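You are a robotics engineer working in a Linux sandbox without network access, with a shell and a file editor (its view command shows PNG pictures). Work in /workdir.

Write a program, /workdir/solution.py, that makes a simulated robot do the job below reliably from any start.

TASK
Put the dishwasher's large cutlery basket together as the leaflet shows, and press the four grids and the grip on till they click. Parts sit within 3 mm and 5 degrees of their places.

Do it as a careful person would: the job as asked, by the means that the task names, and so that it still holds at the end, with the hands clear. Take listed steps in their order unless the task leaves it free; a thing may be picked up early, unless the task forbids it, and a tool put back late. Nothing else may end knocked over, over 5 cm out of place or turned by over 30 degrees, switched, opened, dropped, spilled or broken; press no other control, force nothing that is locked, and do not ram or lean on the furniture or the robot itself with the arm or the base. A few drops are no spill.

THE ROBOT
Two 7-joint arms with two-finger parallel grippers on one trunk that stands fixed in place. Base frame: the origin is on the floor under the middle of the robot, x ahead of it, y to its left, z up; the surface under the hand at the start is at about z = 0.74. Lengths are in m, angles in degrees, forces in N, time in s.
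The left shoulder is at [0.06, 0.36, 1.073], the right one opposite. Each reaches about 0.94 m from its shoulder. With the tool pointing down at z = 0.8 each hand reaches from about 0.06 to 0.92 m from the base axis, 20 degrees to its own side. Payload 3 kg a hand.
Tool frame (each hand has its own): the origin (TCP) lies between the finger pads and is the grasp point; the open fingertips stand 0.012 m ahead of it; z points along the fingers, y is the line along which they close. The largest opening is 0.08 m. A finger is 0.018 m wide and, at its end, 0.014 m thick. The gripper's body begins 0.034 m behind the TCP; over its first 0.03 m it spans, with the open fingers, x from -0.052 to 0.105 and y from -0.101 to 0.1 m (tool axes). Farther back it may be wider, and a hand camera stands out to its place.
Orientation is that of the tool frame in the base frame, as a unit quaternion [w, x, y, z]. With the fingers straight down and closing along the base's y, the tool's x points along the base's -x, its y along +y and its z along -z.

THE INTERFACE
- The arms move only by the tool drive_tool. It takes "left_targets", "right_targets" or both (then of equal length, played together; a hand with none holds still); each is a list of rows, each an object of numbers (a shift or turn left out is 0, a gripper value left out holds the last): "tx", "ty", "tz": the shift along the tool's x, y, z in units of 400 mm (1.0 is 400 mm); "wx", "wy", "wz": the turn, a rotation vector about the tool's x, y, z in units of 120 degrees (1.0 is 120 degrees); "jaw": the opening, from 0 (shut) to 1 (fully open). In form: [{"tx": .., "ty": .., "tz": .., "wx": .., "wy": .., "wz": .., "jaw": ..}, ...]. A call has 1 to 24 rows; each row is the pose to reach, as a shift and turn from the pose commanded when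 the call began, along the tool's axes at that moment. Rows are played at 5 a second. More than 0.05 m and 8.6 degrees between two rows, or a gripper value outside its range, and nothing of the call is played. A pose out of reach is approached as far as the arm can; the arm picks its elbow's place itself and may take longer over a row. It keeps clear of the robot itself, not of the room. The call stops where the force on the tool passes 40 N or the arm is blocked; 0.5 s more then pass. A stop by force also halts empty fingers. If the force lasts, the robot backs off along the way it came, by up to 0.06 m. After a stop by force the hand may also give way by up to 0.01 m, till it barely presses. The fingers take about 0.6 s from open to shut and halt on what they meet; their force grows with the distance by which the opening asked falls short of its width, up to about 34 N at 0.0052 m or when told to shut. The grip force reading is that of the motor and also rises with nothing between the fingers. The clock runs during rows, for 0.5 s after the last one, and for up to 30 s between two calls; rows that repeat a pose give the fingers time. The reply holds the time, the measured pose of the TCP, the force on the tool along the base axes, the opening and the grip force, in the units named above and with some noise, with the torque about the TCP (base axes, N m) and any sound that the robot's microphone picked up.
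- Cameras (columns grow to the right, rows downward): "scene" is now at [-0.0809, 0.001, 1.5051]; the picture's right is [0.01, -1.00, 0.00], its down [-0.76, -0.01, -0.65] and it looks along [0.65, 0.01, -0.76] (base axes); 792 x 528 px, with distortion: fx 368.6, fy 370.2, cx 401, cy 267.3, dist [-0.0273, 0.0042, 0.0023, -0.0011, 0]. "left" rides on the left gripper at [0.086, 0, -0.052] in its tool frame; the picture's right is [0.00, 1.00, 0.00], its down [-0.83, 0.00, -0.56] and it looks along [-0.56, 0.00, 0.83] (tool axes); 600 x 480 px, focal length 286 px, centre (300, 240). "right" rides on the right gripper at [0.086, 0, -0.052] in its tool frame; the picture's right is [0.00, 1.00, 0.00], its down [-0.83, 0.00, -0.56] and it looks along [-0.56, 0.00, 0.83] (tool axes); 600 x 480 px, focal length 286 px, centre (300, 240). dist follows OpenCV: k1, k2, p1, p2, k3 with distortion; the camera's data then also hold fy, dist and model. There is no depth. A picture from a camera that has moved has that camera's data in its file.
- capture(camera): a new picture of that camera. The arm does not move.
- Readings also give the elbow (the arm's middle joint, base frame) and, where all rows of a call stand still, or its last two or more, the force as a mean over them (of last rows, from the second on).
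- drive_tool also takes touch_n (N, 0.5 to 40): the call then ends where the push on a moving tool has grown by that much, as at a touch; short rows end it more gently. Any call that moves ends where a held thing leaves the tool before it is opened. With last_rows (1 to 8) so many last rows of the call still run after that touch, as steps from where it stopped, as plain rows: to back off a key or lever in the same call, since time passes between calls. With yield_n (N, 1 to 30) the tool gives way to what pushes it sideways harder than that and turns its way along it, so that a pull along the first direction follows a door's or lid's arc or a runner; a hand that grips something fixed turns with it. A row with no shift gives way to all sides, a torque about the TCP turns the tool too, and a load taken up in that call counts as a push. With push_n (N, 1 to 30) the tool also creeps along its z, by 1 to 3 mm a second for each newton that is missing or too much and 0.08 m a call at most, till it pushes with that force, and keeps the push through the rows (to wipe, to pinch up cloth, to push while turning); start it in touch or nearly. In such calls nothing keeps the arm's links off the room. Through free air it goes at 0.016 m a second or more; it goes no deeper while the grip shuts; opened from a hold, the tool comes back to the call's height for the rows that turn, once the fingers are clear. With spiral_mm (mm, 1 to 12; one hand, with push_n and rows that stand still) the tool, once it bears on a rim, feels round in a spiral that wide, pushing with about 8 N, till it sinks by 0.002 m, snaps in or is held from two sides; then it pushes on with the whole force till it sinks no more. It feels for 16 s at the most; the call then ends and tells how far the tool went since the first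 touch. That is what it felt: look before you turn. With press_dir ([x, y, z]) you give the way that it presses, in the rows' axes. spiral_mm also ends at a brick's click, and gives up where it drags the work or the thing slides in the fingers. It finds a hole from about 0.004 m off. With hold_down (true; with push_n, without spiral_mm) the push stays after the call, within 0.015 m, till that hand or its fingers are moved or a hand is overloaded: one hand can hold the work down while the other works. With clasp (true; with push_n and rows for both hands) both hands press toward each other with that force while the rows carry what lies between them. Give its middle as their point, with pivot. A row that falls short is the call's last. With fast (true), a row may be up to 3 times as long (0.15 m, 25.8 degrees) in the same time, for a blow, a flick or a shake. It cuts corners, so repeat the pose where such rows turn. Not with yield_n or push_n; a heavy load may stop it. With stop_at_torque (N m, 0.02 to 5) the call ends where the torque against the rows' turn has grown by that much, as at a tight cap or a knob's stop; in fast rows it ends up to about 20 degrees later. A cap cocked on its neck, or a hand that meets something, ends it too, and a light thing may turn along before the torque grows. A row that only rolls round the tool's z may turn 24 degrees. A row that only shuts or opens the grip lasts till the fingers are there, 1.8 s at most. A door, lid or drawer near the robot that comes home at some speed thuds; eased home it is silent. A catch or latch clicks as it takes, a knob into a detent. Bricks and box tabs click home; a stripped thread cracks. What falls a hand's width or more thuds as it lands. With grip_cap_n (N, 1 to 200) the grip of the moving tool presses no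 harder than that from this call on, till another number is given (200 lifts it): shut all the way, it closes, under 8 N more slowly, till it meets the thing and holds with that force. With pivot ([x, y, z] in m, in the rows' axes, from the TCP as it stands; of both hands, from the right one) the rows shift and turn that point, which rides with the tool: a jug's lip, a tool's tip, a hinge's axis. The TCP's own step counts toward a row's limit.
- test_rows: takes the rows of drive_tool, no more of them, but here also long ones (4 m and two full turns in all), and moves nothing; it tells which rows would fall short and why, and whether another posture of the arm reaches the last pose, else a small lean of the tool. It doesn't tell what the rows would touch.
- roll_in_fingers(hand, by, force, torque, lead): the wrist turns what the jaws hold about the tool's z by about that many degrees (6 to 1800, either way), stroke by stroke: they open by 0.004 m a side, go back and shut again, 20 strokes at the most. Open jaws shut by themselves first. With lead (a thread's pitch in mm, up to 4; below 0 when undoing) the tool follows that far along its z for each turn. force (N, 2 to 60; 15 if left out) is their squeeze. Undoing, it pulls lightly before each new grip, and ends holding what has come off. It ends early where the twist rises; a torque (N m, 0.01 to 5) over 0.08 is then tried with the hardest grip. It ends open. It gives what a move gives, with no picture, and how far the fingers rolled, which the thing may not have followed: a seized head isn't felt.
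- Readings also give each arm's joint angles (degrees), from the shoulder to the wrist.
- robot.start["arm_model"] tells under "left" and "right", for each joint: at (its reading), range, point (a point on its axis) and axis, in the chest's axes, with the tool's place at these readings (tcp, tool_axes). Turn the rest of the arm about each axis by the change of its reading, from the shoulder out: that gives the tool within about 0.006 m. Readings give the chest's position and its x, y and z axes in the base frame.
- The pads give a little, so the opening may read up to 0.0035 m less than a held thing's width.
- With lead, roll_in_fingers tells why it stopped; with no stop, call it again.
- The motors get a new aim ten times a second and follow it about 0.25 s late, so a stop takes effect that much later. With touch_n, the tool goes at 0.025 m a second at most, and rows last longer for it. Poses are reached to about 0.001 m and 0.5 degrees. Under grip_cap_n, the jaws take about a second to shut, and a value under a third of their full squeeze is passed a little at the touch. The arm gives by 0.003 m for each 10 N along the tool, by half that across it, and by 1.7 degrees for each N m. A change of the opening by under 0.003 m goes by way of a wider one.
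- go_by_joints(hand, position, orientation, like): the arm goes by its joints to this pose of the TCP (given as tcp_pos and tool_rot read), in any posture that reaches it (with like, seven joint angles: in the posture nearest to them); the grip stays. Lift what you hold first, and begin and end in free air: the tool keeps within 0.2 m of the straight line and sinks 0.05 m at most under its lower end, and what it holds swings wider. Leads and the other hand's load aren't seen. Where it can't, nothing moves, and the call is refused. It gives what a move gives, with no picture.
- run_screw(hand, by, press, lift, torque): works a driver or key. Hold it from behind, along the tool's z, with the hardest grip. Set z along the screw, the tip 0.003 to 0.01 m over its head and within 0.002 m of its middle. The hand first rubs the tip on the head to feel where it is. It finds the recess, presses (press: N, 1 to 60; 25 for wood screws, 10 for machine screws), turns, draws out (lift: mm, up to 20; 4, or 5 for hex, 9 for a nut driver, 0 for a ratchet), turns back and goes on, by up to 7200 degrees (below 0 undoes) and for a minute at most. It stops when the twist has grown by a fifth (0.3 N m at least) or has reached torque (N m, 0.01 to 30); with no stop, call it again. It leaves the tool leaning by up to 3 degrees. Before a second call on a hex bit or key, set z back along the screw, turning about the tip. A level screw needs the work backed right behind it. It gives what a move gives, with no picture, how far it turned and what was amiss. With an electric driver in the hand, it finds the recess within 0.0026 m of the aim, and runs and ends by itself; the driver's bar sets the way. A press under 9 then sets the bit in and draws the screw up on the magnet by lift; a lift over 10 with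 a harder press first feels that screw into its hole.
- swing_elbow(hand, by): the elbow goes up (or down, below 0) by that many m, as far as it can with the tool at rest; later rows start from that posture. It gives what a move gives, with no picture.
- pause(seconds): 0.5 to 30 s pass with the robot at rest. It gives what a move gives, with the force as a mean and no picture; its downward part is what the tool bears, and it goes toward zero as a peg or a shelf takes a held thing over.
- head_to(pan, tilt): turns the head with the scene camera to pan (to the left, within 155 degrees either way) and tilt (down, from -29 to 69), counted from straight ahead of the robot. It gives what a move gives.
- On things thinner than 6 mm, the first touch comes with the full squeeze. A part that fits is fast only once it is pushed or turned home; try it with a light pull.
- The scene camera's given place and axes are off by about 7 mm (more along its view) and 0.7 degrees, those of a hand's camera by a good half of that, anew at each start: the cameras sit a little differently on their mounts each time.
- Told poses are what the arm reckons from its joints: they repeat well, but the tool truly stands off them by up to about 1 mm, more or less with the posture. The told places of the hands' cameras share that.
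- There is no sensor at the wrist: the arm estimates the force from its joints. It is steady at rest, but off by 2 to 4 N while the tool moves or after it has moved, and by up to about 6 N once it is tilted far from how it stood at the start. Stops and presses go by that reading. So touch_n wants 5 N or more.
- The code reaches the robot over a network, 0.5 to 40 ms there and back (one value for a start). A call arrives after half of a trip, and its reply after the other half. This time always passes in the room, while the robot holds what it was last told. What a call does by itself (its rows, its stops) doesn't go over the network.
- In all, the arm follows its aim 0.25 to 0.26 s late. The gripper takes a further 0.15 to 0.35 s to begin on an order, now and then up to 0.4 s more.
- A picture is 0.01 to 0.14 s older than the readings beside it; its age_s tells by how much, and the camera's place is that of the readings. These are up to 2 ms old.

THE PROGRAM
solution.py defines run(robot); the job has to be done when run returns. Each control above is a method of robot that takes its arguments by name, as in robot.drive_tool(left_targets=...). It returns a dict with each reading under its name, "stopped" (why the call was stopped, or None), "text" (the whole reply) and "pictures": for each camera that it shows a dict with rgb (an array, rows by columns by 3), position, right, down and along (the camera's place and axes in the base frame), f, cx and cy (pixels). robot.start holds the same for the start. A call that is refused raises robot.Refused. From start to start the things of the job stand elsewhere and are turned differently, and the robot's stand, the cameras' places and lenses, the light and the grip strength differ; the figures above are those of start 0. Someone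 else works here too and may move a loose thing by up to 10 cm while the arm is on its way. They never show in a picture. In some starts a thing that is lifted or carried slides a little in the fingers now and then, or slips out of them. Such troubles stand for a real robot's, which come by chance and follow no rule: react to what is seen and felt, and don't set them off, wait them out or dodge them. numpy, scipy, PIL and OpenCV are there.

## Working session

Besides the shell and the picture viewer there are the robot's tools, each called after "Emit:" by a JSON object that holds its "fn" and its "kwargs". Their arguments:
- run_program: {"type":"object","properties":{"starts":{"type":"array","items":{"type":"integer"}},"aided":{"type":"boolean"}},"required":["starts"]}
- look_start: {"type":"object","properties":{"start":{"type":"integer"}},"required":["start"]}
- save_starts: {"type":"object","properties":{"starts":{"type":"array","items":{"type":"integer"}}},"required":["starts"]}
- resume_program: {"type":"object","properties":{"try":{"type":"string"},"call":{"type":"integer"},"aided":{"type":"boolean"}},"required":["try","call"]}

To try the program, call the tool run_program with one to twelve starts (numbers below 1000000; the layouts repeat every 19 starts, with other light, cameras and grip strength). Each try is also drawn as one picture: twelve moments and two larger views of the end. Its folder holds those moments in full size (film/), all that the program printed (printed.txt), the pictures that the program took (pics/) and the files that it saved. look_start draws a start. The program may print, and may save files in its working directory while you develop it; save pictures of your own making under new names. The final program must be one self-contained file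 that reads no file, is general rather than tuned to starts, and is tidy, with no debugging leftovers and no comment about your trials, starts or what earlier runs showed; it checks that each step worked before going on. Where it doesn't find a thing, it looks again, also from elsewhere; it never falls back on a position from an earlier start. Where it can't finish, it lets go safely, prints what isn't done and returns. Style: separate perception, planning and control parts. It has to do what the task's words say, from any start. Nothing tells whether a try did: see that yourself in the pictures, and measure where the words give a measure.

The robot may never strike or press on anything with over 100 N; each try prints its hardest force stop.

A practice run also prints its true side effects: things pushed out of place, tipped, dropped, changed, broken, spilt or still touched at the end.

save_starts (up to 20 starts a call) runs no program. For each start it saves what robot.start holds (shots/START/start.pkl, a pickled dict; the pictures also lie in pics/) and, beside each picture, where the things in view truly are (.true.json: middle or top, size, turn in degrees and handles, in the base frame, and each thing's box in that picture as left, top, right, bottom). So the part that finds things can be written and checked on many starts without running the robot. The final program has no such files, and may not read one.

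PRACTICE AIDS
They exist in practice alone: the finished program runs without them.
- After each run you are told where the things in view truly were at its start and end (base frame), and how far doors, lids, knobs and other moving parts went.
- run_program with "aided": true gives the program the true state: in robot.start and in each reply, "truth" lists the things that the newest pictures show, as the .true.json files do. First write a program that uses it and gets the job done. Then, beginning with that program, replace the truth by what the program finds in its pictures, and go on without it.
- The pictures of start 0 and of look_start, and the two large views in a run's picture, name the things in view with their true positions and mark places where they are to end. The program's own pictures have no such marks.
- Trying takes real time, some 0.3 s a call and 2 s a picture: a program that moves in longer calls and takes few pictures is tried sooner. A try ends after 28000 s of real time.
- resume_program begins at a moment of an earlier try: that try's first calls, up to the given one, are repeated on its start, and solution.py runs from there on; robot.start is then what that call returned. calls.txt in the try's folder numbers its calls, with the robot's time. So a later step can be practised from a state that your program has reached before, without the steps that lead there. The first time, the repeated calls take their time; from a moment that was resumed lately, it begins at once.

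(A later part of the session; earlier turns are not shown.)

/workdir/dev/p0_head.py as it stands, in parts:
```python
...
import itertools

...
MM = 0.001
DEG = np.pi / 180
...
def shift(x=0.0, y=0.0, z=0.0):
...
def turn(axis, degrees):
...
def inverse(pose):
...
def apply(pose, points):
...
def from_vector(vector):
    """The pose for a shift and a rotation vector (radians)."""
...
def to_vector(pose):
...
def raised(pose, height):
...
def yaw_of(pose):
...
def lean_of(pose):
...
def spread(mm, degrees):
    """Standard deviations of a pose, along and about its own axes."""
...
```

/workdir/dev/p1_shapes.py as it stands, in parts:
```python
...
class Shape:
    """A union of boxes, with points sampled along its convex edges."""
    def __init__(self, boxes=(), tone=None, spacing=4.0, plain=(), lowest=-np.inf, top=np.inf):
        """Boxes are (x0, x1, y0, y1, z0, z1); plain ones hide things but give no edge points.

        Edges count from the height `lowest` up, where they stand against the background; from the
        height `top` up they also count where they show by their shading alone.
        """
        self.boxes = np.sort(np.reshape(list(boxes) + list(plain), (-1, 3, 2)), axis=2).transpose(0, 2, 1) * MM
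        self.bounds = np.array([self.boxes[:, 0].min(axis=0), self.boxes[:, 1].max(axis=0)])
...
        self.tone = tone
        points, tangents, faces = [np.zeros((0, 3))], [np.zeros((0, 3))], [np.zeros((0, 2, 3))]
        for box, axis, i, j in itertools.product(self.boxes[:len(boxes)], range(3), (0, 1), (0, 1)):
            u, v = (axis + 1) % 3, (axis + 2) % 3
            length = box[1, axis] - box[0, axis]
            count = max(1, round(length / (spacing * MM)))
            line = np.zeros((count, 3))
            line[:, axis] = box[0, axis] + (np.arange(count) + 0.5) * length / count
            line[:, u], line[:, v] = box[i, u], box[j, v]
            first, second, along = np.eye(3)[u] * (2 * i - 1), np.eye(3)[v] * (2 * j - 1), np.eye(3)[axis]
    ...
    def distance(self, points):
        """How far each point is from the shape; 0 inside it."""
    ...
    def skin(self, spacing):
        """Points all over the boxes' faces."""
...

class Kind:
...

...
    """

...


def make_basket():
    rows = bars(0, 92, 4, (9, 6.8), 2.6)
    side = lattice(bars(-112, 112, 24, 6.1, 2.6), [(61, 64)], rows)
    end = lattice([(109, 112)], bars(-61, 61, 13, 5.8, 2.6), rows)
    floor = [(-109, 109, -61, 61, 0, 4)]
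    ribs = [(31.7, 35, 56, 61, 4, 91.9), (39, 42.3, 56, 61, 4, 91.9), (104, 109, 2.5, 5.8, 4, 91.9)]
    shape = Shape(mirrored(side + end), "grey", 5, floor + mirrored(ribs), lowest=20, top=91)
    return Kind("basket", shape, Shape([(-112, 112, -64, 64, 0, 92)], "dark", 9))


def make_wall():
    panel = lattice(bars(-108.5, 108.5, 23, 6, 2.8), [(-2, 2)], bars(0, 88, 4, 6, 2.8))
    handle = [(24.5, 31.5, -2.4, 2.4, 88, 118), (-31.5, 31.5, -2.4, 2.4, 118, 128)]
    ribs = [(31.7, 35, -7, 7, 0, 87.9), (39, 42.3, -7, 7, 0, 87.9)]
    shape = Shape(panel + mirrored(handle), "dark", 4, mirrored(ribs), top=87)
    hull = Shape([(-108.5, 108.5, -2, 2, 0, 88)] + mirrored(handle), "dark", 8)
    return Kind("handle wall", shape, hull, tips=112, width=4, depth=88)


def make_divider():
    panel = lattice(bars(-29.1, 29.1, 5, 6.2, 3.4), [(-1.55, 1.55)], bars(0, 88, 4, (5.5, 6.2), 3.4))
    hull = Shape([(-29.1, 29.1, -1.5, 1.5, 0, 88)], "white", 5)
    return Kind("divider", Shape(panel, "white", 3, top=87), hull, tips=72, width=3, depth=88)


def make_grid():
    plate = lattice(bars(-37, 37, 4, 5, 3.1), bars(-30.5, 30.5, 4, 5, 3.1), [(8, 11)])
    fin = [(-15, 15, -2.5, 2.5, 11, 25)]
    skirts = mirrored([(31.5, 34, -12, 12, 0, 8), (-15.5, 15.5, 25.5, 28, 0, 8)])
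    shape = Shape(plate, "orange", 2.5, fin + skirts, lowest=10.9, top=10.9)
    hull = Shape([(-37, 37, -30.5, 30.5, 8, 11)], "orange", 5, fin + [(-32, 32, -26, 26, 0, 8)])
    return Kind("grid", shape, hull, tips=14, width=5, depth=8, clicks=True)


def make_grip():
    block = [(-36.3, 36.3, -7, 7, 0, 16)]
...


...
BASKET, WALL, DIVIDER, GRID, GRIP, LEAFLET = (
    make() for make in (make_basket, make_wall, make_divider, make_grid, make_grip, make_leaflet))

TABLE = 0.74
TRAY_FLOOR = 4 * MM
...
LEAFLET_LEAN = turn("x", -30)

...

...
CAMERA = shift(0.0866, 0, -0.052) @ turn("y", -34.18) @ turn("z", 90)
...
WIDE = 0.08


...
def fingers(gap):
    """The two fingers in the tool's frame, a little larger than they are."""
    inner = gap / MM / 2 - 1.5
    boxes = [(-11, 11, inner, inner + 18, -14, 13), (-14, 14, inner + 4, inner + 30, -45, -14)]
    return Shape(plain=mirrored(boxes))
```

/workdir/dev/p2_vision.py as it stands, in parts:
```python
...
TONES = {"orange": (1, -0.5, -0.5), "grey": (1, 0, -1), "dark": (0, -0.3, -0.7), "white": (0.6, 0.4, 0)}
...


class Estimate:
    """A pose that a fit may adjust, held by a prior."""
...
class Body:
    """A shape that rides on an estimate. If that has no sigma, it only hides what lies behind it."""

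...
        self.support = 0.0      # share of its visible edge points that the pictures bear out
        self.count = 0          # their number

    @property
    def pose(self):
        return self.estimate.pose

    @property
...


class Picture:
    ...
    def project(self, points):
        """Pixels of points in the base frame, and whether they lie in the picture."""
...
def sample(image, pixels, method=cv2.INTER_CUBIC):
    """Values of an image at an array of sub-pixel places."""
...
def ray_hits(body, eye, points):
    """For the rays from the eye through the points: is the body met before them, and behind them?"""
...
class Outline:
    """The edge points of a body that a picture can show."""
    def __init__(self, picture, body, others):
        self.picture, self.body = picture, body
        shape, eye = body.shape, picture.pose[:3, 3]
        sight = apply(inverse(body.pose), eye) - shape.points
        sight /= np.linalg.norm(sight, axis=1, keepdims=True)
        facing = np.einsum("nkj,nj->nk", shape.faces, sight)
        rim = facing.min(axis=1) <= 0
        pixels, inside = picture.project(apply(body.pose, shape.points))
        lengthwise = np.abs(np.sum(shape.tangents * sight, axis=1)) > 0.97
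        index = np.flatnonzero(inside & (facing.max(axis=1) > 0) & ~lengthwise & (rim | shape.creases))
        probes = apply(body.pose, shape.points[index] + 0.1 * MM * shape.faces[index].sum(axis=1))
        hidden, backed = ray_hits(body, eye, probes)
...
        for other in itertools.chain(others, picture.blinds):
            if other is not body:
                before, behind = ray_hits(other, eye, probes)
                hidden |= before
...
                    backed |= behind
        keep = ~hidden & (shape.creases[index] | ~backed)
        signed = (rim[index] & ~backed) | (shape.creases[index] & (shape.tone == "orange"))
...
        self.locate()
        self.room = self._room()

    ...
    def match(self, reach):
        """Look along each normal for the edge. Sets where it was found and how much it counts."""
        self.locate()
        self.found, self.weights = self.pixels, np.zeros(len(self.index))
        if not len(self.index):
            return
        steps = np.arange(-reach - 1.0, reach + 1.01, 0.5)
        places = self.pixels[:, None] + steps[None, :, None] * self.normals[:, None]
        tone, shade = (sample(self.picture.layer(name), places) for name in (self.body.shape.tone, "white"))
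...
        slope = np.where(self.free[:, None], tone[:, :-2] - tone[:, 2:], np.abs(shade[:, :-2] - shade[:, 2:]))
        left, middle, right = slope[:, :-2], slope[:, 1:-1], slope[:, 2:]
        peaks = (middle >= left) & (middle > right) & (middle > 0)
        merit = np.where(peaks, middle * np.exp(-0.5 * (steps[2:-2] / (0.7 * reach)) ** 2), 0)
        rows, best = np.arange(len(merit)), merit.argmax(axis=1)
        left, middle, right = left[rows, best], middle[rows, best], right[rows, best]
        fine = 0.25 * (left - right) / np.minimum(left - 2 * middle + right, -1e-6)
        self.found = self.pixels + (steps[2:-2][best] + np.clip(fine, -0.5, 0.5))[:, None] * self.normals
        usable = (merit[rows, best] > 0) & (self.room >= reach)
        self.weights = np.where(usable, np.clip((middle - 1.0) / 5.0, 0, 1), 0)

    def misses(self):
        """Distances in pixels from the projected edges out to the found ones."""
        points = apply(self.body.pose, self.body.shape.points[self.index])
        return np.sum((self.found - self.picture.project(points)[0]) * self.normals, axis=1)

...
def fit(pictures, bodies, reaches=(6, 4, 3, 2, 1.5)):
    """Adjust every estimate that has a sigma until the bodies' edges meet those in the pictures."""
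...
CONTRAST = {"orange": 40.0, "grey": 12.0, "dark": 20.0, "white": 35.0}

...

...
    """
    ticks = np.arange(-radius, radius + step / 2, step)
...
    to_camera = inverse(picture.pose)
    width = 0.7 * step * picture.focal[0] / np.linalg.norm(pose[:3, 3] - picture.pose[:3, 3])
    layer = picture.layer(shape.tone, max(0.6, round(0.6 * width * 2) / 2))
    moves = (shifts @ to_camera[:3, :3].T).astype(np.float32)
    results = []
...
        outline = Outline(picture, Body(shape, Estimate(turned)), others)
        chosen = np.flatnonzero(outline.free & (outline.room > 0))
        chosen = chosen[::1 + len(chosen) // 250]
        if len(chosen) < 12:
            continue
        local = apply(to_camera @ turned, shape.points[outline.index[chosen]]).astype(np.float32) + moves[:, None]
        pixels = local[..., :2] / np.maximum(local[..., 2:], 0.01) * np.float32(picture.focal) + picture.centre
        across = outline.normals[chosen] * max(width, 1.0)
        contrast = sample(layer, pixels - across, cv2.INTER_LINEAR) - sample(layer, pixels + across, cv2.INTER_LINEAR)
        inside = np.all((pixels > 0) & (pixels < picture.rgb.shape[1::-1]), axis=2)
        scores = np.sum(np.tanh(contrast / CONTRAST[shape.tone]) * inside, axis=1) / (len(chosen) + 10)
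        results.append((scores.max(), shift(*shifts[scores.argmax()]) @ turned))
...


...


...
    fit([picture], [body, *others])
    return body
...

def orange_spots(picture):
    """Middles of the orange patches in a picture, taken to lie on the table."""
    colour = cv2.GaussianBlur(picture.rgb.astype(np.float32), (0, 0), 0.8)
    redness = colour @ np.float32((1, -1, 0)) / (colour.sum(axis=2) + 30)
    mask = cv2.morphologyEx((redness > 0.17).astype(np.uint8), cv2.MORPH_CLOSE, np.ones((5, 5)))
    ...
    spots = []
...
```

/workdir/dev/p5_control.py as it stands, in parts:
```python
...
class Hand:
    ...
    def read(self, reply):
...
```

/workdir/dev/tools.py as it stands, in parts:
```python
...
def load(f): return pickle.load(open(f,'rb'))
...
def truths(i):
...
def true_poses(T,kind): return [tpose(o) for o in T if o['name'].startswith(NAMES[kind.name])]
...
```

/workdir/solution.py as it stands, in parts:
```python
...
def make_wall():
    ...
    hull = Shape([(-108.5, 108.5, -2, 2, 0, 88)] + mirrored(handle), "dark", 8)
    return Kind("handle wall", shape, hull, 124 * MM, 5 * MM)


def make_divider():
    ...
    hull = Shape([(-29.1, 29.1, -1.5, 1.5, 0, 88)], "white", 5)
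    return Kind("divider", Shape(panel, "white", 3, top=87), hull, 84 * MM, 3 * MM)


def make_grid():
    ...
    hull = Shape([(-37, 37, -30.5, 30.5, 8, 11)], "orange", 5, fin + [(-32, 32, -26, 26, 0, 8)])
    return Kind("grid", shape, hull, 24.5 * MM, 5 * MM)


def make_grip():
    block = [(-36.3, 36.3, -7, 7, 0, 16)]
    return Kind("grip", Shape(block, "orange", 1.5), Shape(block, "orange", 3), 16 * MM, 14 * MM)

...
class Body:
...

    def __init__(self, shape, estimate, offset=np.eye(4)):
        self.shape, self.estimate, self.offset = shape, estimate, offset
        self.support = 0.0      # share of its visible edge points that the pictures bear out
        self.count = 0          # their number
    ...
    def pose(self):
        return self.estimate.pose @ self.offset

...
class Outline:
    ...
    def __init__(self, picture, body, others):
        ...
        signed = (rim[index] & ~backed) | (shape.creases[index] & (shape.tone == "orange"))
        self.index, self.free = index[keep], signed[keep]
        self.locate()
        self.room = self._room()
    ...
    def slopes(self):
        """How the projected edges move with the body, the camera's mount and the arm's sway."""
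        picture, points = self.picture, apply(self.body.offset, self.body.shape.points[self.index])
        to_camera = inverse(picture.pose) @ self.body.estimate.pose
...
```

```bash
cd /workdir/dev; python3 - <<'EOF'
s=open('p1_shapes.py').read()
a=s.index('class Kind:'); b=s.index('def make_basket')
s=s[:a]+'''class Kind:
    """A sort of thing: its detailed shape, a plain hull to search and to steer by, and how it is fitted.

    `tips` is the height on the part that the fingertips reach down to, `width` what they close on, and
    `depth` how far the part travels from its first touch with the basket to its seat.
    """

    def __init__(self, name, shape, hull, tips=0.0, width=0.0, depth=0.0, clicks=False):
        self.name, self.shape, self.hull, self.clicks = name, shape, hull, clicks
        self.tips, self.width, self.depth = tips * MM, width * MM, depth * MM
        self.middle = hull.bounds.mean(axis=0)
        self.skin = hull.skin(8 * MM)


'''+s[b:]
s=s.replace('hull, 124 * MM, 5 * MM)','hull, tips=112, width=4, depth=88)')
s=s.replace('hull, 84 * MM, 3 * MM)','hull, tips=72, width=3, depth=88)')
s=s.replace('hull, 24.5 * MM, 5 * MM)','hull, tips=14, width=5, depth=8, clicks=True)')
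s=s.replace('''    return Kind("grip", Shape(block, "orange", 1.5), Shape(block, "orange", 3), 16 * MM, 14 * MM)''','''    shape, hull = Shape(block, "orange", 1.5), Shape(block, "orange", 3)
    return Kind("grip", shape, hull, tips=4.5, width=14, depth=10, clicks=True)''')
a=s.index('TABLE = 0.74'); b=s.index('def fingers')
s=s[:a]+'''TABLE = 0.74
TRAY_FLOOR = 4 * MM
TALLEST = 0.14              # nothing but the leaflet stands higher above the table
LEAFLET_LEAN = turn("x", -30)

# The leaflet's steps: each part with its seat in the basket's frame
STEPS = [(WALL, shift(z=4 * MM)),
         *[(DIVIDER, shift(x * 37 * MM, y * 31.5 * MM, 4 * MM) @ turn("z", 90)) for x in (-1, 1) for y in (-1, 1)],
         *[(GRID, shift(x * 73.8 * MM, y * 31.5 * MM, 84 * MM)) for x in (-1, 1) for y in (-1, 1)],
         (GRIP, shift(z=122 * MM))]

# The hand in the tool's frame
CAMERA = shift(0.0866, 0, -0.052) @ turn("y", -34.18) @ turn("z", 90)
PALM = Shape(plain=[(-32, 32, -103, 103, -105, -35), (-52, 60, -30, 30, -120, -55), (60, 108, -22, 22, -90, -32),
                    (-65, 65, -65, 65, -300, -120)])
WIDE = 0.08


'''+s[b:]
open('p1_shapes.py','w').write(s)

s=open('p2_vision.py').read()
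s=s.replace('''BLENDS = {"orange": {"orange"}, "white": {"white"}, "grey": set(TONES), "dark": {"dark", "grey", "orange"}}
''','''DULL = ("grey", "dark")
''')
s=s.replace('''        hidden, backed = ray_hits(body, eye, probes)
''','''        hidden, backed = ray_hits(body, eye, probes)
        on_white = np.zeros(len(index), bool)
''')
s=s.replace('''                backed |= behind & (other.shape.tone in BLENDS[shape.tone])
''','''                if shape.tone in DULL and other.shape.tone == "white":
                    on_white |= behind
                elif other.shape.tone == shape.tone or (shape.tone in DULL and other.shape.tone):
                    backed |= behind
''')
s=s.replace('''        self.index, self.free = index[keep], signed[keep]
''','''        self.index, self.free, self.on_white = index[keep], signed[keep], on_white[keep]
''')
s=s.replace('''        slope = np.where(self.free[:, None], tone''','''        tone = np.where(self.on_white[:, None], -shade, tone)
        slope = np.where(self.free[:, None], tone''')
s=s.replace('''    def __init__(self, shape, estimate, offset=np.eye(4)):
        self.shape, self.estimate, self.offset = shape, estimate, offset
''','''    def __init__(self, shape, estimate):
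        self.shape, self.estimate = shape, estimate
''').replace("return self.estimate.pose @ self.offset","return self.estimate.pose").replace("apply(self.body.offset, self.body.shape.points[self.index])","self.body.shape.points[self.index]")
a=s.index('def scan(')
s=s[:a]+'''def scan(picture, shape, pose, frame, radius, step, turns, others=()):
    """Score a pose's shifts along a frame's x and y, and turns about its z, by the contrast of its outline.

    Returns the best score and pose for each turn, the best first.
    """
    ticks = np.arange(-radius, radius + step / 2, step)
    shifts = np.array([(x, y, 0) for x in ticks for y in ticks]) @ frame[:3, :3].T
    to_camera = inverse(picture.pose)
    width = 0.7 * step * picture.focal[0] / np.linalg.norm(pose[:3, 3] - picture.pose[:3, 3])
    layer = picture.layer(shape.tone, max(0.6, round(0.6 * width * 2) / 2))
    moves = (shifts @ to_camera[:3, :3].T).astype(np.float32)
    results = []
    for angle in turns:
        turned = frame @ turn("z", angle) @ inverse(frame) @ pose
        outline = Outline(picture, Body(shape, Estimate(turned)), others)
        chosen = np.flatnonzero(outline.free & (outline.room > 0))
        chosen = chosen[::1 + len(chosen) // 250]
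        if len(chosen) < 12:
            continue
        local = apply(to_camera @ turned, shape.points[outline.index[chosen]]).astype(np.float32) + moves[:, None]
        pixels = local[..., :2] / np.maximum(local[..., 2:], 0.01) * np.float32(picture.focal) + picture.centre
        across = outline.normals[chosen] * max(width, 1.0)
        contrast = sample(layer, pixels - across, cv2.INTER_LINEAR) - sample(layer, pixels + across, cv2.INTER_LINEAR)
        inside = np.all((pixels > 0) & (pixels < picture.rgb.shape[1::-1]), axis=2)
        scores = np.sum(np.tanh(contrast / CONTRAST[shape.tone]) * inside, axis=1) / (len(chosen) + 10)
        results.append((scores.max(), shift(*shifts[scores.argmax()]) @ turned))
    return sorted(results, key=lambda result: -result[0])


def upright_at(pose):
    """The frame in which a thing on the table shifts and turns."""
    return shift(*pose[:3, 3])


def pin_down(picture, kind, pose, sigma, others, frame=None):
    """Fit a thing to a picture, from a pose that is a few millimetres and degrees off."""
    frame = upright_at(pose) if frame is None else frame
    nearer = scan(picture, kind.shape, pose, frame, 6 * MM, MM, np.linspace(-4, 4, 7), others)
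    body = Body(kind.shape, Estimate(nearer[0][1] if nearer else pose, sigma))
    fit([picture], [body, *others])
    return body


def track(picture, kind, pose, sigma, others, frame=None):
    """Fit a thing that is either where it was thought to be, or up to some 2 cm and 20 degrees from there."""
    stayed = Body(kind.shape, Estimate(pose, sigma))
    fit([picture], [stayed, *others])
    bodies = [stayed, pin_down(picture, kind, pose, sigma, others, frame)]
    coarse = scan(picture, kind.hull, pose, upright_at(pose) if frame is None else frame,
                  0.021, 3 * MM, np.arange(-20, 21, 4), others)
    bodies += [pin_down(picture, kind, start, sigma, others, frame) for _, start in coarse[:1]]
    return max(bodies, key=lambda body: body.merit * (1.1 if body is stayed else 1.0))


def search(picture, kind, rest, centres, yaws, radius, count):
    """The likeliest poses of a thing that rests like `rest` within a radius of any of the centres."""
    results = []
    for x, y in centres:
        if picture.project([[x, y, rest[2, 3]]])[1][0]:
            results += scan(picture, kind.hull, shift(x, y) @ rest, shift(x, y), radius, 5 * MM, yaws)
    chosen = []
    for score, pose in sorted(results, key=lambda result: -result[0]):
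        distinct = all(np.linalg.norm((pose - other)[:3, 3]) > 0.02 for other in chosen)
        if score > 0.15 and len(chosen) < count and distinct:
            chosen.append(pose)
    return chosen


'''+s[s.index('def orange_spots'):]
s=s.replace('''    @property
    def pose(self):
        return self.estimate.pose

''','''    @property
    def pose(self):
        return self.estimate.pose

    @property
    def merit(self):
        return self.support * self.count

''')
open('p2_vision.py','w').write(s)
EOF
git -C /workdir status >/dev/null 2>&1 || (cd /workdir/dev && git init -q . 2>/dev/null && git add p*.py tools.py && git -c user.name=a -c user.email=a@b commit -qm a && echo git ok)
mv p3_planning.py p4_planning.py; mv p4_control.py p5_control.py
cat > p3_scene.py <<'EOF'


# --------------------------------------------------------------------------------------
# The scene: what is known about the things on the table, and how pictures change it
# --------------------------------------------------------------------------------------

CELLS = np.array([(x, y) for x in np.arange(0.25, 1.0, 0.1) for y in np.arange(-0.7, 0.75, 0.1)])
STANDING = spread((4, 4, 1), (0.2, 0.2, 3))
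IN_FINGERS = spread((3, 1, 3), (1, 3, 1))
OTHER_ARM = spread(1.5, 0.25)


class Thing:
    def __init__(self, kind, pose):
        self.kind, self.pose = kind, pose

    def body(self, sigma=None):
        return Body(self.kind.shape, Estimate(self.pose, sigma))

    @property
    def middle(self):
        return apply(self.pose, self.kind.middle)

    def overlaps(self, other):
        return any(a.kind.hull.distance(apply(inverse(a.pose), b.middle[None]))[0] < 0.025
                   for a, b in ((self, other), (other, self)))


def levelled(pose):
    return shift(pose[0, 3], pose[1, 3], TABLE) @ turn("z", yaw_of(pose))


def looseness(kind):
    """How far a thing may differ from the way in which it was taken to rest."""
    if kind is BASKET:
        return spread((5, 5, 3), (0.5, 0.5, 3))
    return spread((5, 5, 3), 6 if kind.clicks else (1.5, 1.5, 3))


class Scene:
    def __init__(self):
        self.basket = self.leaflet = None
        self.loose = []         # parts that are still to be fitted
        self.fitted = []        # (kind, seat) of those in the basket

    def contents(self):
        return [Thing(kind, self.basket.pose @ seat) for kind, seat in self.fitted] if self.basket else []

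    def things(self, *without):
        everything = [self.basket, self.leaflet, *self.loose, *self.contents()]
        return [thing for thing in everything if thing is not None and thing not in without]

    def screens(self, *without):
        """Bodies that only hide what is behind them."""
        return [thing.body() for thing in self.things(*without)]

    def cloud(self, *without):
        """Points all over the things, for the hands to keep away from."""
        return np.concatenate([apply(thing.pose, thing.kind.skin) for thing in self.things(*without)] + [np.zeros((1, 3))])

    def detect(self, picture, kind):
        """Things of a kind that a picture seems to show and that aren't known yet, the likeliest first."""
        eye, rest, yaws = picture.pose[:3, 3], shift(z=TABLE + TRAY_FLOOR / 2), np.arange(0, 180, 5)
        centres, radius = [cell for cell in CELLS if np.linalg.norm(np.r_[cell, TABLE] - eye) < 0.8], 0.05
        if kind is LEAFLET:
            rest, yaws = rest @ LEAFLET_LEAN, np.arange(-129, -50, 3)
        if kind.shape.tone == "orange":
            centres, radius = [spot for spot in orange_spots(picture) if not self._screened(eye, spot)], 0.025
        known, screens = self.things(), self.screens()
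        starts = search(picture, kind, rest, centres, yaws, radius, 16 if kind in (DIVIDER, GRID) else 5)
        bodies = [pin_down(picture, kind, start, looseness(kind), screens) for start in starts
                  if not any(Thing(kind, start).overlaps(thing) for thing in known)]
        found = []
        for body in sorted(bodies, key=lambda body: -body.merit):
            thing = Thing(kind, body.pose)
            if body.support > 0.4 and body.count > 40 and not any(thing.overlaps(other) for other in known + found):
                thing.merit = body.merit
                found.append(thing)
        return [thing for thing in found if thing.merit > 0.4 * found[0].merit]

    def _screened(self, eye, spot):
        """Is this place on the table hidden by the leaflet or the basket?"""
        hulls = [Body(thing.kind.hull, Estimate(thing.pose)) for thing in (self.leaflet, self.basket) if thing]
        return any(ray_hits(hull, eye, np.r_[spot, TABLE][None])[0][0] for hull in hulls)

    def confirm(self, thing, pictures):
        """Measure a loose part in close pictures. Tells whether it is there."""
        screens = self.screens(thing)
        body = track(pictures[0], thing.kind, thing.pose, looseness(thing.kind), screens)
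        body.estimate.prior = body.pose
        fit(pictures, [body, *screens])
        if body.support > 0.5 and body.count > 80:
            thing.pose = body.pose
            return True
        return False

    def _track_basket(self, picture, extra=()):
        contents = [thing.body() for thing in self.contents()]
        screens = [thing.body() for thing in (self.leaflet, *self.loose) if thing] + contents + list(extra)
        return track(picture, BASKET, self.basket.pose, looseness(BASKET), screens)

    def sees_basket(self, picture):
        body = self._track_basket(picture)
        picture.basket = body.pose
        if body.support > 0.45 and body.count > 150:
            self.basket.pose = levelled(body.pose)
            return True
        return False

    def calibrate(self, pictures):
        """Find how the hands' cameras truly sit, from pictures in which `sees_basket` found the basket."""
        for picture in pictures:
            seen_from = self.basket.pose @ inverse(picture.basket) @ picture.pose
            picture.sway = Estimate(np.eye(4), spread(0.5, 0.07))
            picture.sway.pose = inverse(picture.told) @ seen_from @ inverse(picture.mount.pose)
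        basket = self.basket.body(spread((10, 10, 0.5), (0.05, 0.05, 5)))
        fit(pictures, [basket, *self.screens(self.basket)], (2, 2, 2, 1.5))
        if basket.support > 0.45 and all(np.all(np.abs(to_vector(p.sway.pose)) < spread(2.5, 0.4)) for p in pictures):
            self.basket.pose = levelled(basket.pose)
            return True
        return False

    def gauge(self, pictures, part, tool):
        """Measure a held part and the basket together, as the arm that holds it (first picture) sees them.

        Returns the basket's pose, or None if either isn't seen well.
        """
        for picture in pictures[1:]:
            picture.sway.sigma = OTHER_ARM
        view = pictures[-1]
        held = track(view, part.kind, part.pose, IN_FINGERS, self.screens(), tool @ turn("x", 90))
        basket = self._track_basket(view, [Body(part.kind.shape, Estimate(held.pose))])
        held.estimate.prior = squeezed(tool, held.pose)
        basket.estimate.prior, basket.estimate.sigma = levelled(basket.pose), STANDING
        self.basket.pose = levelled(basket.pose)
        fit(pictures, [basket, held, *self.screens(self.basket)])
        if min(basket.support, held.support) < 0.4 or min(basket.count, held.count) < 60:
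            return None
        part.pose, self.basket.pose = held.pose, levelled(basket.pose)
        return basket.pose

    def offset_from_seat(self, pictures, kind, seat):
        """How a part sits, counted from its seat; None if it isn't seen there."""
        for picture in pictures[1:]:
            picture.sway.sigma = OTHER_ARM
        basket, screens = self.basket.body(STANDING), self.screens(self.basket)
        fit(pictures, [basket, Thing(kind, basket.pose @ seat).body(), *screens])
        for picture in pictures:
            picture.sway.sigma = None
        bodies = [Thing(kind, raised(basket.pose @ seat, height)).body(spread((1, 1, 2), 1))
                  for height in (0, 0.004, 0.008, 0.014, 0.02)]
        for body in bodies:
            fit(pictures, [body, Body(BASKET.shape, Estimate(basket.pose)), *screens], (4, 3, 2, 1.5))
        part = max(bodies, key=lambda body: body.support)
        if min(basket.support, part.support) < 0.4 or min(basket.count, part.count) < 30:
            return None
        self.basket.pose = levelled(basket.pose)
        return inverse(basket.pose @ seat) @ part.pose


def squeezed(tool, pose):
    """The nearest pose that the fingers allow a part: its x and z in the plane between them."""
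    local = inverse(tool) @ pose
    normal = np.array([0, np.sign(local[1, 1]), 0])
    along = local[:3, 0] * (1, 0, 1) / np.hypot(local[0, 0], local[2, 0])
    local[:3, :3] = np.c_[along, normal, np.cross(along, normal)]
    local[1, 3] = 0
    return tool @ local
EOF
cat > p4_planning.py <<'EOF'


# ======================================================================================
# Planning: reach, clearance, routes, viewpoints and grasps
# ======================================================================================

SIDES = {"left": 1, "right": -1}
DOWN = turn("y", 180)       # fingers down, the camera on the robot's side of them
ARM_GAP = 0.05              # kept between the two arms
LOOK_HEIGHT = 0.06          # of the last look at a part, above its grasp
HOVER = 0.02                # of a held part, above its first touch with the basket


def tool_pose(place, yaw=0.0, pitch=0.0):
    """A tool pose; with a pitch the fingers point away from the camera's side."""
    return shift(*place) @ turn("z", yaw) @ turn("y", -pitch) @ DOWN


def rest_pose(side):
    return tool_pose((0.38, 0.52 * SIDES[side], 1.08), 15 * SIDES[side])


def shoulder(side):
    return np.array([0.06, 0.36 * SIDES[side], 1.073])


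def bearing(side, point):
    x, y, _ = point - shoulder(side)
    return np.arctan2(y, x) / DEG


def wrist(side, tool):
    flange = apply(tool, [0, 0, -0.207])
    outward = flange - shoulder(side)
    outward -= tool[:3, 2] * (outward @ tool[:3, 2])
    return flange - 0.088 * outward / np.linalg.norm(outward)


def heading(side, tool):
    """The tool's yaw, in the turn that the last joint allows, and that joint's angle."""
    rotation, base = (tool @ DOWN)[:3, :3], bearing(side, wrist(side, tool))
    yaw = np.arctan2(rotation[1, 0] - rotation[0, 1], rotation[0, 0] + rotation[1, 1]) / DEG
    joint = (SIDES[side] * (yaw - base) + 225) % 360 - 225
    return base + SIDES[side] * joint, joint


def slack(side, tool):
    """How far a pose lies inside the arm's reach; below 0 outside it."""
    place = wrist(side, tool)
    stretch = np.linalg.norm(place - shoulder(side))
    off_trunk = max(place[0] - 0.17, SIDES[side] * place[1] - 0.3)
    return min(0.712 - stretch, stretch - 0.25, off_trunk, (150 - abs(heading(side, tool)[1] + 45)) * 0.004)


def arm_balls(side, tool):
    """Middles and radii of balls that cover the hand and the forearm."""
    start, end = shoulder(side), wrist(side, tool)
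    span = np.linalg.norm(end - start)
    along = (end - start) / span
    up = np.array([0, 0, 1]) - along * along[2]
    ahead = (span ** 2 + 0.327 ** 2 - 0.393 ** 2) / (2 * span)
    elbow = start + along * ahead + up / np.linalg.norm(up) * np.sqrt(max(0.327 ** 2 - ahead ** 2, 0))
    hand = np.array([(0, 30, -10, 35), (0, -30, -10, 35), (0, 65, -70, 55), (0, -65, -70, 55), (0, 0, -70, 55),
                     (85, 0, -55, 35), (0, 0, -145, 65), (0, 0, -225, 70)]) * MM
    return np.r_[apply(tool, hand[:, :3]), np.linspace(end, elbow, 6)], np.r_[hand[:, 3], [0.075] * 6]


def arm_gap(side, tool, other_tool):
    (mine, my_radii), (its, its_radii) = arm_balls(side, tool), arm_balls(opposite(side), other_tool)
    return np.min(np.linalg.norm(mine[:, None] - its, axis=2) - my_radii[:, None] - its_radii)


def opposite(side):
    return "right" if side == "left" else "left"


def clearance(cloud, tool, fingers_shape=None):
    """The room between the hand and the things, the trays' rims included."""
    near = apply(inverse(tool), cloud)
    near = near[np.all(np.abs(near - (0, 0, -0.12)) < (0.18, 0.18, 0.25), axis=1)]
    shapes = [PALM, fingers_shape] if fingers_shape else [PALM]
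    over_rims = apply(tool, PALM.corners)[:, 2].min() - TABLE - 0.015
    return min([over_rims] + [shape.distance(near).min(initial=0.07) for shape in shapes])


def between(side, start, goal, step=0.035):
    """Poses from a start to a goal, in steps that the arm takes, turning the way that the wrist can."""
    yaws = [heading(side, pose)[0] for pose in (start, goal)]
    leans = [to_vector(turn("z", -yaw) @ pose @ DOWN)[3:] for yaw, pose in zip(yaws, (start, goal))]
    ends = np.array([np.r_[pose[:3, 3], yaw * DEG, lean] for pose, yaw, lean in zip((start, goal), yaws, leans)])
    change = ends[1] - ends[0]
    steps = max(1, int(np.ceil(max(np.linalg.norm(change[:3]) / step, np.linalg.norm(change[3:]) / (7 * DEG)))))
    return [shift(*row[:3]) @ turn("z", row[3] / DEG) @ from_vector(np.r_[0, 0, 0, row[4:]]) @ DOWN
            for row in np.linspace(*ends, steps + 1)[1:]]


def route(side, start, goal, cloud, gap, hang):
    """Poses that lead up, across and down to a goal; `hang` is how far a load reaches below the tool."""
    def lifted(pose, height, pull=0.0):
        inward = (shoulder(side) - pose[:3, 3]) * (1, 1, 0)
        return shift(*inward / np.linalg.norm(inward) * pull) @ raised(pose, max(0, height - pose[2, 3]))

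    def room(poses):
        return min(min(clearance(cloud, pose, shape), slack(side, pose) + 0.02) for pose in poses)

    shape, cruise = fingers(gap), TABLE + TALLEST + 0.025 + max(hang, 0.03)
    ways = [[lifted(start, height), lifted(start, height, pull), lifted(goal, height, pull), lifted(goal, height)]
            for pull in (0, 0.08) for height in (cruise, cruise + 0.07)]
    if not hang and np.linalg.norm((goal - start)[:2, 3]) < 0.12:
        ways.insert(0, [])
    enough, routes = min(0.02, room([start, goal]) - 2 * MM), []
    for way in ways:
        poses = [start]
        for stop in way + [goal]:
            if np.abs(stop - poses[-1]).max() > 1e-4:
                poses += between(side, poses[-1], stop)
        routes.append((room(poses), poses[1:]))
        if routes[-1][0] >= enough:
            return poses[1:]
    return max(routes, key=lambda found: found[0])[1]


def view_of(target, distance, yaw, pitch):
    """The tool pose from which the hand's camera looks straight at a point."""
    camera = tool_pose((0, 0, 0), yaw, pitch) @ CAMERA
    return tool_pose(target - apply(camera, [0, 0, distance]), yaw, pitch)


def viewpoint(side, target, distance, yaws, pitch, cloud, busy=()):
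    """The free tool pose nearest to a wished view, clear of the other hand's `busy` poses; None if there is none."""
    def cost(view):
        off = min(abs((view[1] - yaw + 180) % 360 - 180) for yaw in yaws)
        return (off / 25) ** 2 + ((view[0] - distance) / 0.05) ** 2 + ((view[2] - pitch) / 15) ** 2

    views = itertools.product(distance + np.arange(-0.04, 0.21, 0.04), np.arange(-180, 180, 10), range(0, 36, 5))
    shape = fingers(WIDE)
    for view in sorted(views, key=cost):
        tool = view_of(target, *view)
        if (tool[2, 3] > TABLE + TALLEST + 0.04 and slack(side, tool) > 0.005 and abs(heading(side, tool)[1]) < 110
                and all(arm_gap(side, tool, other) > ARM_GAP + 0.01 for other in busy)
                and clearance(cloud, tool, shape) > 0.04):
            return tool
    return None


def grasps(kind):
    """Tool poses in a part's frame, with their lean in the part's plane."""
    for lean, flip in itertools.product((0, 8, -8, 16, -16, 24, -24), (0, 180)):
        height = kind.tips + 12 * MM * np.cos(lean * DEG) + 9 * MM * np.sin(abs(lean) * DEG)
        yield tool_pose((0, 0, height), flip, lean), lean


def release_height(kind):
    """A divider slides down the last bit by itself, which keeps the palm off the handle."""
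    return 0.018 if kind is DIVIDER else 0.0


def ease(side, tool, height, cloud, gap):
    """How well a hand gets to a pose from a height above it: 0 at best, None if it can't."""
    reach = min(slack(side, tool), slack(side, raised(tool, height)))
    room = clearance(cloud, tool, fingers(gap)) if reach > 0 else 0
    if room < 4 * MM:
        return None
    return min(reach / 0.02 - 1, 0) * 20 + min(room / 0.02 - 1, 0) * 20 - abs(heading(side, tool)[1] + 10) / 30


def ease_of_setting(side, kind, hold, goals, cloud):
    """The best of the goals for a part that the tool holds at `hold` in the part's frame, with its ease."""
    rated = [(ease(side, raised(goal @ hold, release_height(kind)), kind.depth + HOVER, cloud, kind.width + 0.016), goal)
             for goal in goals]
    return max((each for each in rated if each[0] is not None), key=lambda each: each[0], default=(None, None))


def both_ways(pose):
    return [pose, pose @ turn("z", 180)]


def plan_transfer(part, goals, cloud, sides=SIDES):
    """The best hand and grasp to take a part to one of the goals: (merit, side, grasp), or None."""
    plans = []
    for side, (hold, lean) in itertools.product(sides, grasps(part.kind)):
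        taking = ease(side, part.pose @ hold, LOOK_HEIGHT + 0.1, cloud, part.kind.width + 0.02)
        setting = None if taking is None else ease_of_setting(side, part.kind, hold, goals, cloud)[0]
        if setting is not None:
            plans.append((taking + setting - abs(lean), side, hold))
    return max(plans, key=lambda plan: plan[0], default=None)


def relay_places(part, goals, cloud):
    """Free places on the table from which a part could go on to a goal, the roomiest first."""
    tree = cKDTree(cloud[:, :2])
    spots = sorted(itertools.product(np.arange(0.38, 0.7, 0.04), np.arange(-0.24, 0.2, 0.04)),
                   key=lambda spot: abs(spot[0] - 0.48) + abs(spot[1]) - 3 * min(tree.query(spot)[0], 0.13))
    for spot in spots:
        place = shift(*spot, TABLE)
        if tree.query(spot)[0] > 0.07 and plan_transfer(Thing(part.kind, place), goals, cloud):
            yield place
EOF
python3 - <<'EOF'
s=open('/workdir/dev/p1_shapes.py').read()
s=s.replace('''        self.tone = tone
''','''        self.corners = np.array([corner for box in self.boxes for corner in itertools.product(*box.T)])
        self.tone = tone
''',1)
s=s.replace('def fingers(gap):','@functools.lru_cache(maxsize=64)\ndef fingers(gap):')
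open('/workdir/dev/p1_shapes.py','w').write(s)
s=open('/workdir/dev/p0_head.py').read()
s=s.replace('import itertools','import functools\nimport itertools')
open('/workdir/dev/p0_head.py','w').write(s)
EOF
cat > t_plan.py <<'EOF'
from tools import *
print('arm gap fail case',arm_gap('left',tool_pose((.482,.046,.915),57),tool_pose((.3605,-.0148,1.028),20,25)),'ok cases',arm_gap('left',tool_pose((.517,.099,.84),-123),tool_pose((.3605,-.0148,1.028),20,25)),arm_gap('left',tool_pose((.544,.005,.827),57),tool_pose((.3605,-.0148,1.028),20,25)),arm_gap('left',tool_pose((.532,.048,.868),-33),tool_pose((.4,-.11,.9746),50,35)))
for i in map(int,sys.argv[1:]):
    T=truths(i); S=Scene(); S.basket=Thing(BASKET,true_poses(T,BASKET)[0]); S.leaflet=Thing(LEAFLET,load('/tmp/leaf%d.pkl'%i))
    S.loose=[Thing(k,p) for k in (WALL,DIVIDER,GRID,GRIP) for p in true_poses(T,k)]
    out=[]; t=time.time()
    for kind,seat in STEPS:
        goals=both_ways(S.basket.pose@seat)
        ps=[(plan_transfer(p,goals,S.cloud(p)),p) for p in S.loose if p.kind is kind]
        ok=[x for x in ps if x[0]]
        if ok:
            (m,side,hold),p=max(ok,key=lambda x:x[0][0]); txt='%s%+d(%d)'%(side[0],round(lean_of(hold@DOWN)),m)
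            if kind is not GRID:
                g=ease_of_setting(side,kind,hold,goals,S.cloud(p))[1]; busy=[raised(g@hold,h) for h in (0,kind.depth+HOVER)]
                v=viewpoint(opposite(side),g[:3,3]+(0,0,kind.depth),.34,[yaw_of(g)+a for a in (50,130,-50,-130)],25,S.cloud(p),busy)
                if v is None: txt+=' NOVIEW'
                else: c=v@CAMERA; txt+='[%d %d]'%(100*np.linalg.norm(c[:3,3]-g[:3,3]-(0,0,kind.depth)),abs((heading(opposite(side),v)[0]-yaw_of(g))%180-90))
        else:
            p=ps[0][1]; txt='FAIL'
            for pl in itertools.islice(relay_places(p,goals,S.cloud(p)),3):
                r=plan_transfer(p,both_ways(pl),S.cloud(p))
                if r: txt='relay%s%+d(%d)'%(r[1][0],round(lean_of(r[2]@DOWN)),r[0]); break
        out.append(txt); S.loose.remove(p); S.fitted.append((kind,seat))
    print(i,'%.0fs'%(time.time()-t),*out,flush=True)
EOF
mkdir -p leaf; cp /tmp/leaf*.pkl leaf/; (python3 t_plan.py 0 1 2 3 4 5 6 7 8 9 > /tmp/a.txt &  python3 t_plan.py 10 11 12 13 14 15 16 17 18 > /tmp/b.txt; wait); cat /tmp/a.txt /tmp/b.txt
```

```text
arm gap fail case -0.007481632047296176 ok cases 0.027967929749006033 -0.005693191290433948 0.06541185696402257
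0 15s l+0(-2)[34 43] FAIL FAIL FAIL FAIL r+0(-18) r+0(-18) r+0(-18) FAIL r+0(-12)[34 43]
1 5s l+0(-4)[34 39] FAIL FAIL FAIL FAIL l+0(-17) r+0(-18) r+0(-18) r+0(-28) FAIL
2 14s l+0(-4)[33 38] FAIL FAIL FAIL FAIL r+0(-16) r+0(-17) r+0(-18) r+8(-25) r+0(-11)[34 39]
3 12s l+0(-2)[34 46] FAIL FAIL FAIL FAIL l+0(-17) r+0(-18) r+0(-19) r+0(-19) r+0(-12)[34 36]
4 10s l+0(-3)[34 45] FAIL FAIL FAIL FAIL l+0(-16) r+0(-18) r+0(-18) r+0(-19) l+0(-11)[34 35]
5 10s l+0(-3)[34 44] FAIL FAIL FAIL FAIL r+0(-18) r+0(-18) r+0(-18) r+0(-19) r+0(-12)[34 44]
6 7s l+0(-5)[33 38] FAIL FAIL FAIL FAIL r+0(-16) r+0(-17) r+0(-18) r+0(-18) r+0(-11)[33 38]
7 23s l+0(-5)[34 41] FAIL FAIL FAIL FAIL r+0(-15) r+0(-16) r+0(-17) r+0(-18) r+0(-12)[34 41]
8 20s l+0(-3)[34 41] FAIL FAIL FAIL FAIL r+0(-17) r+0(-19) r+16(-34) FAIL l+0(-11)[33 41]
9 11s l+0(-3)[34 44] FAIL FAIL FAIL FAIL r+0(-17) l+0(-17) r+0(-18) r+16(-37) r+0(-12)[33 36]
arm gap fail case -0.007481632047296176 ok cases 0.027967929749006033 -0.005693191290433948 0.06541185696402257
10 16s l+8(-12)[34 43] FAIL FAIL FAIL FAIL r+0(-30) r+0(-18) l+0(-16) r+0(-24) r+0(-18)[34 47]
11 10s l+0(-4)[34 45] FAIL FAIL FAIL FAIL l+0(-16) r+0(-17) r+0(-19) r+0(-19) r+0(-11)[34 55]
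12 16s l+0(-4)[34 38] FAIL FAIL FAIL FAIL l+0(-18) relayr+0(-4) relayr+24(-31) relayr+0(-4) relayr+16(-69)
13 11s l+0(-3)[34 38] FAIL FAIL FAIL FAIL l+0(-16) r+0(-17) r+0(-18) FAIL r+0(-10)[33 38]
14 15s l+0(-5)[33 53] FAIL FAIL FAIL FAIL l+0(-31) l+24(-73) r+0(-17) r+0(-18) l+0(-13)[34 53]
15 12s l+0(-4)[34 48] FAIL FAIL FAIL FAIL l+0(-18) l+0(-29) r+0(-16) r+0(-19) r+0(-10)[34 41]
16 5s l+0(-4)[33 40] FAIL FAIL FAIL FAIL r+0(-16) r+0(-16) r+0(-16) r+0(-16) r+0(-11)[34 41]
17 11s l+0(-3)[34 59] FAIL FAIL FAIL FAIL r+0(-16) r+0(-16) r+0(-17) r+0(-17) r+0(-10)[34 59]
18 14s l+0(-3)[33 47] FAIL FAIL FAIL FAIL r+0(-17) r+0(-19) r+0(-19) r+0(-30) r+0(-12)[34 47]
```

```bash
cd /workdir; ls; ls dev; wc -l dev/p*.py; cat dev/mk.sh
```

```text
dev
pics
runs
shots
solution.py
start0
truths.txt
base.py
c0.py
e1.py
e2.py
e3.py
e4.py
e5.py
e6.py
e7.py
e8.py
g1.pkl
g1.py
g2.pkl
g2.py
g3.pkl
g3.py
g4.pkl
g4.py
g5.py
g6.py
leaf
log.py
mk.sh
p0_head.py
p1_shapes.py
p2_vision.py
p3_scene.py
p4_planning.py
p5_control.py
show.py
t_det.py
t_plan.py
t_search.py
tools.py
   69 dev/p0_head.py
  165 dev/p1_shapes.py
  337 dev/p2_vision.py
  168 dev/p3_scene.py
  197 dev/p4_planning.py
   49 dev/p5_control.py
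  985 total
#!/bin/bash
# mk.sh extra...: solution.py = p*.py + extras
cd /workdir/dev; cat p[0-9]_*.py "$@" > ../solution.py; python3 -c "compile(open('/workdir/solution.py').read(),'s','exec')"
```

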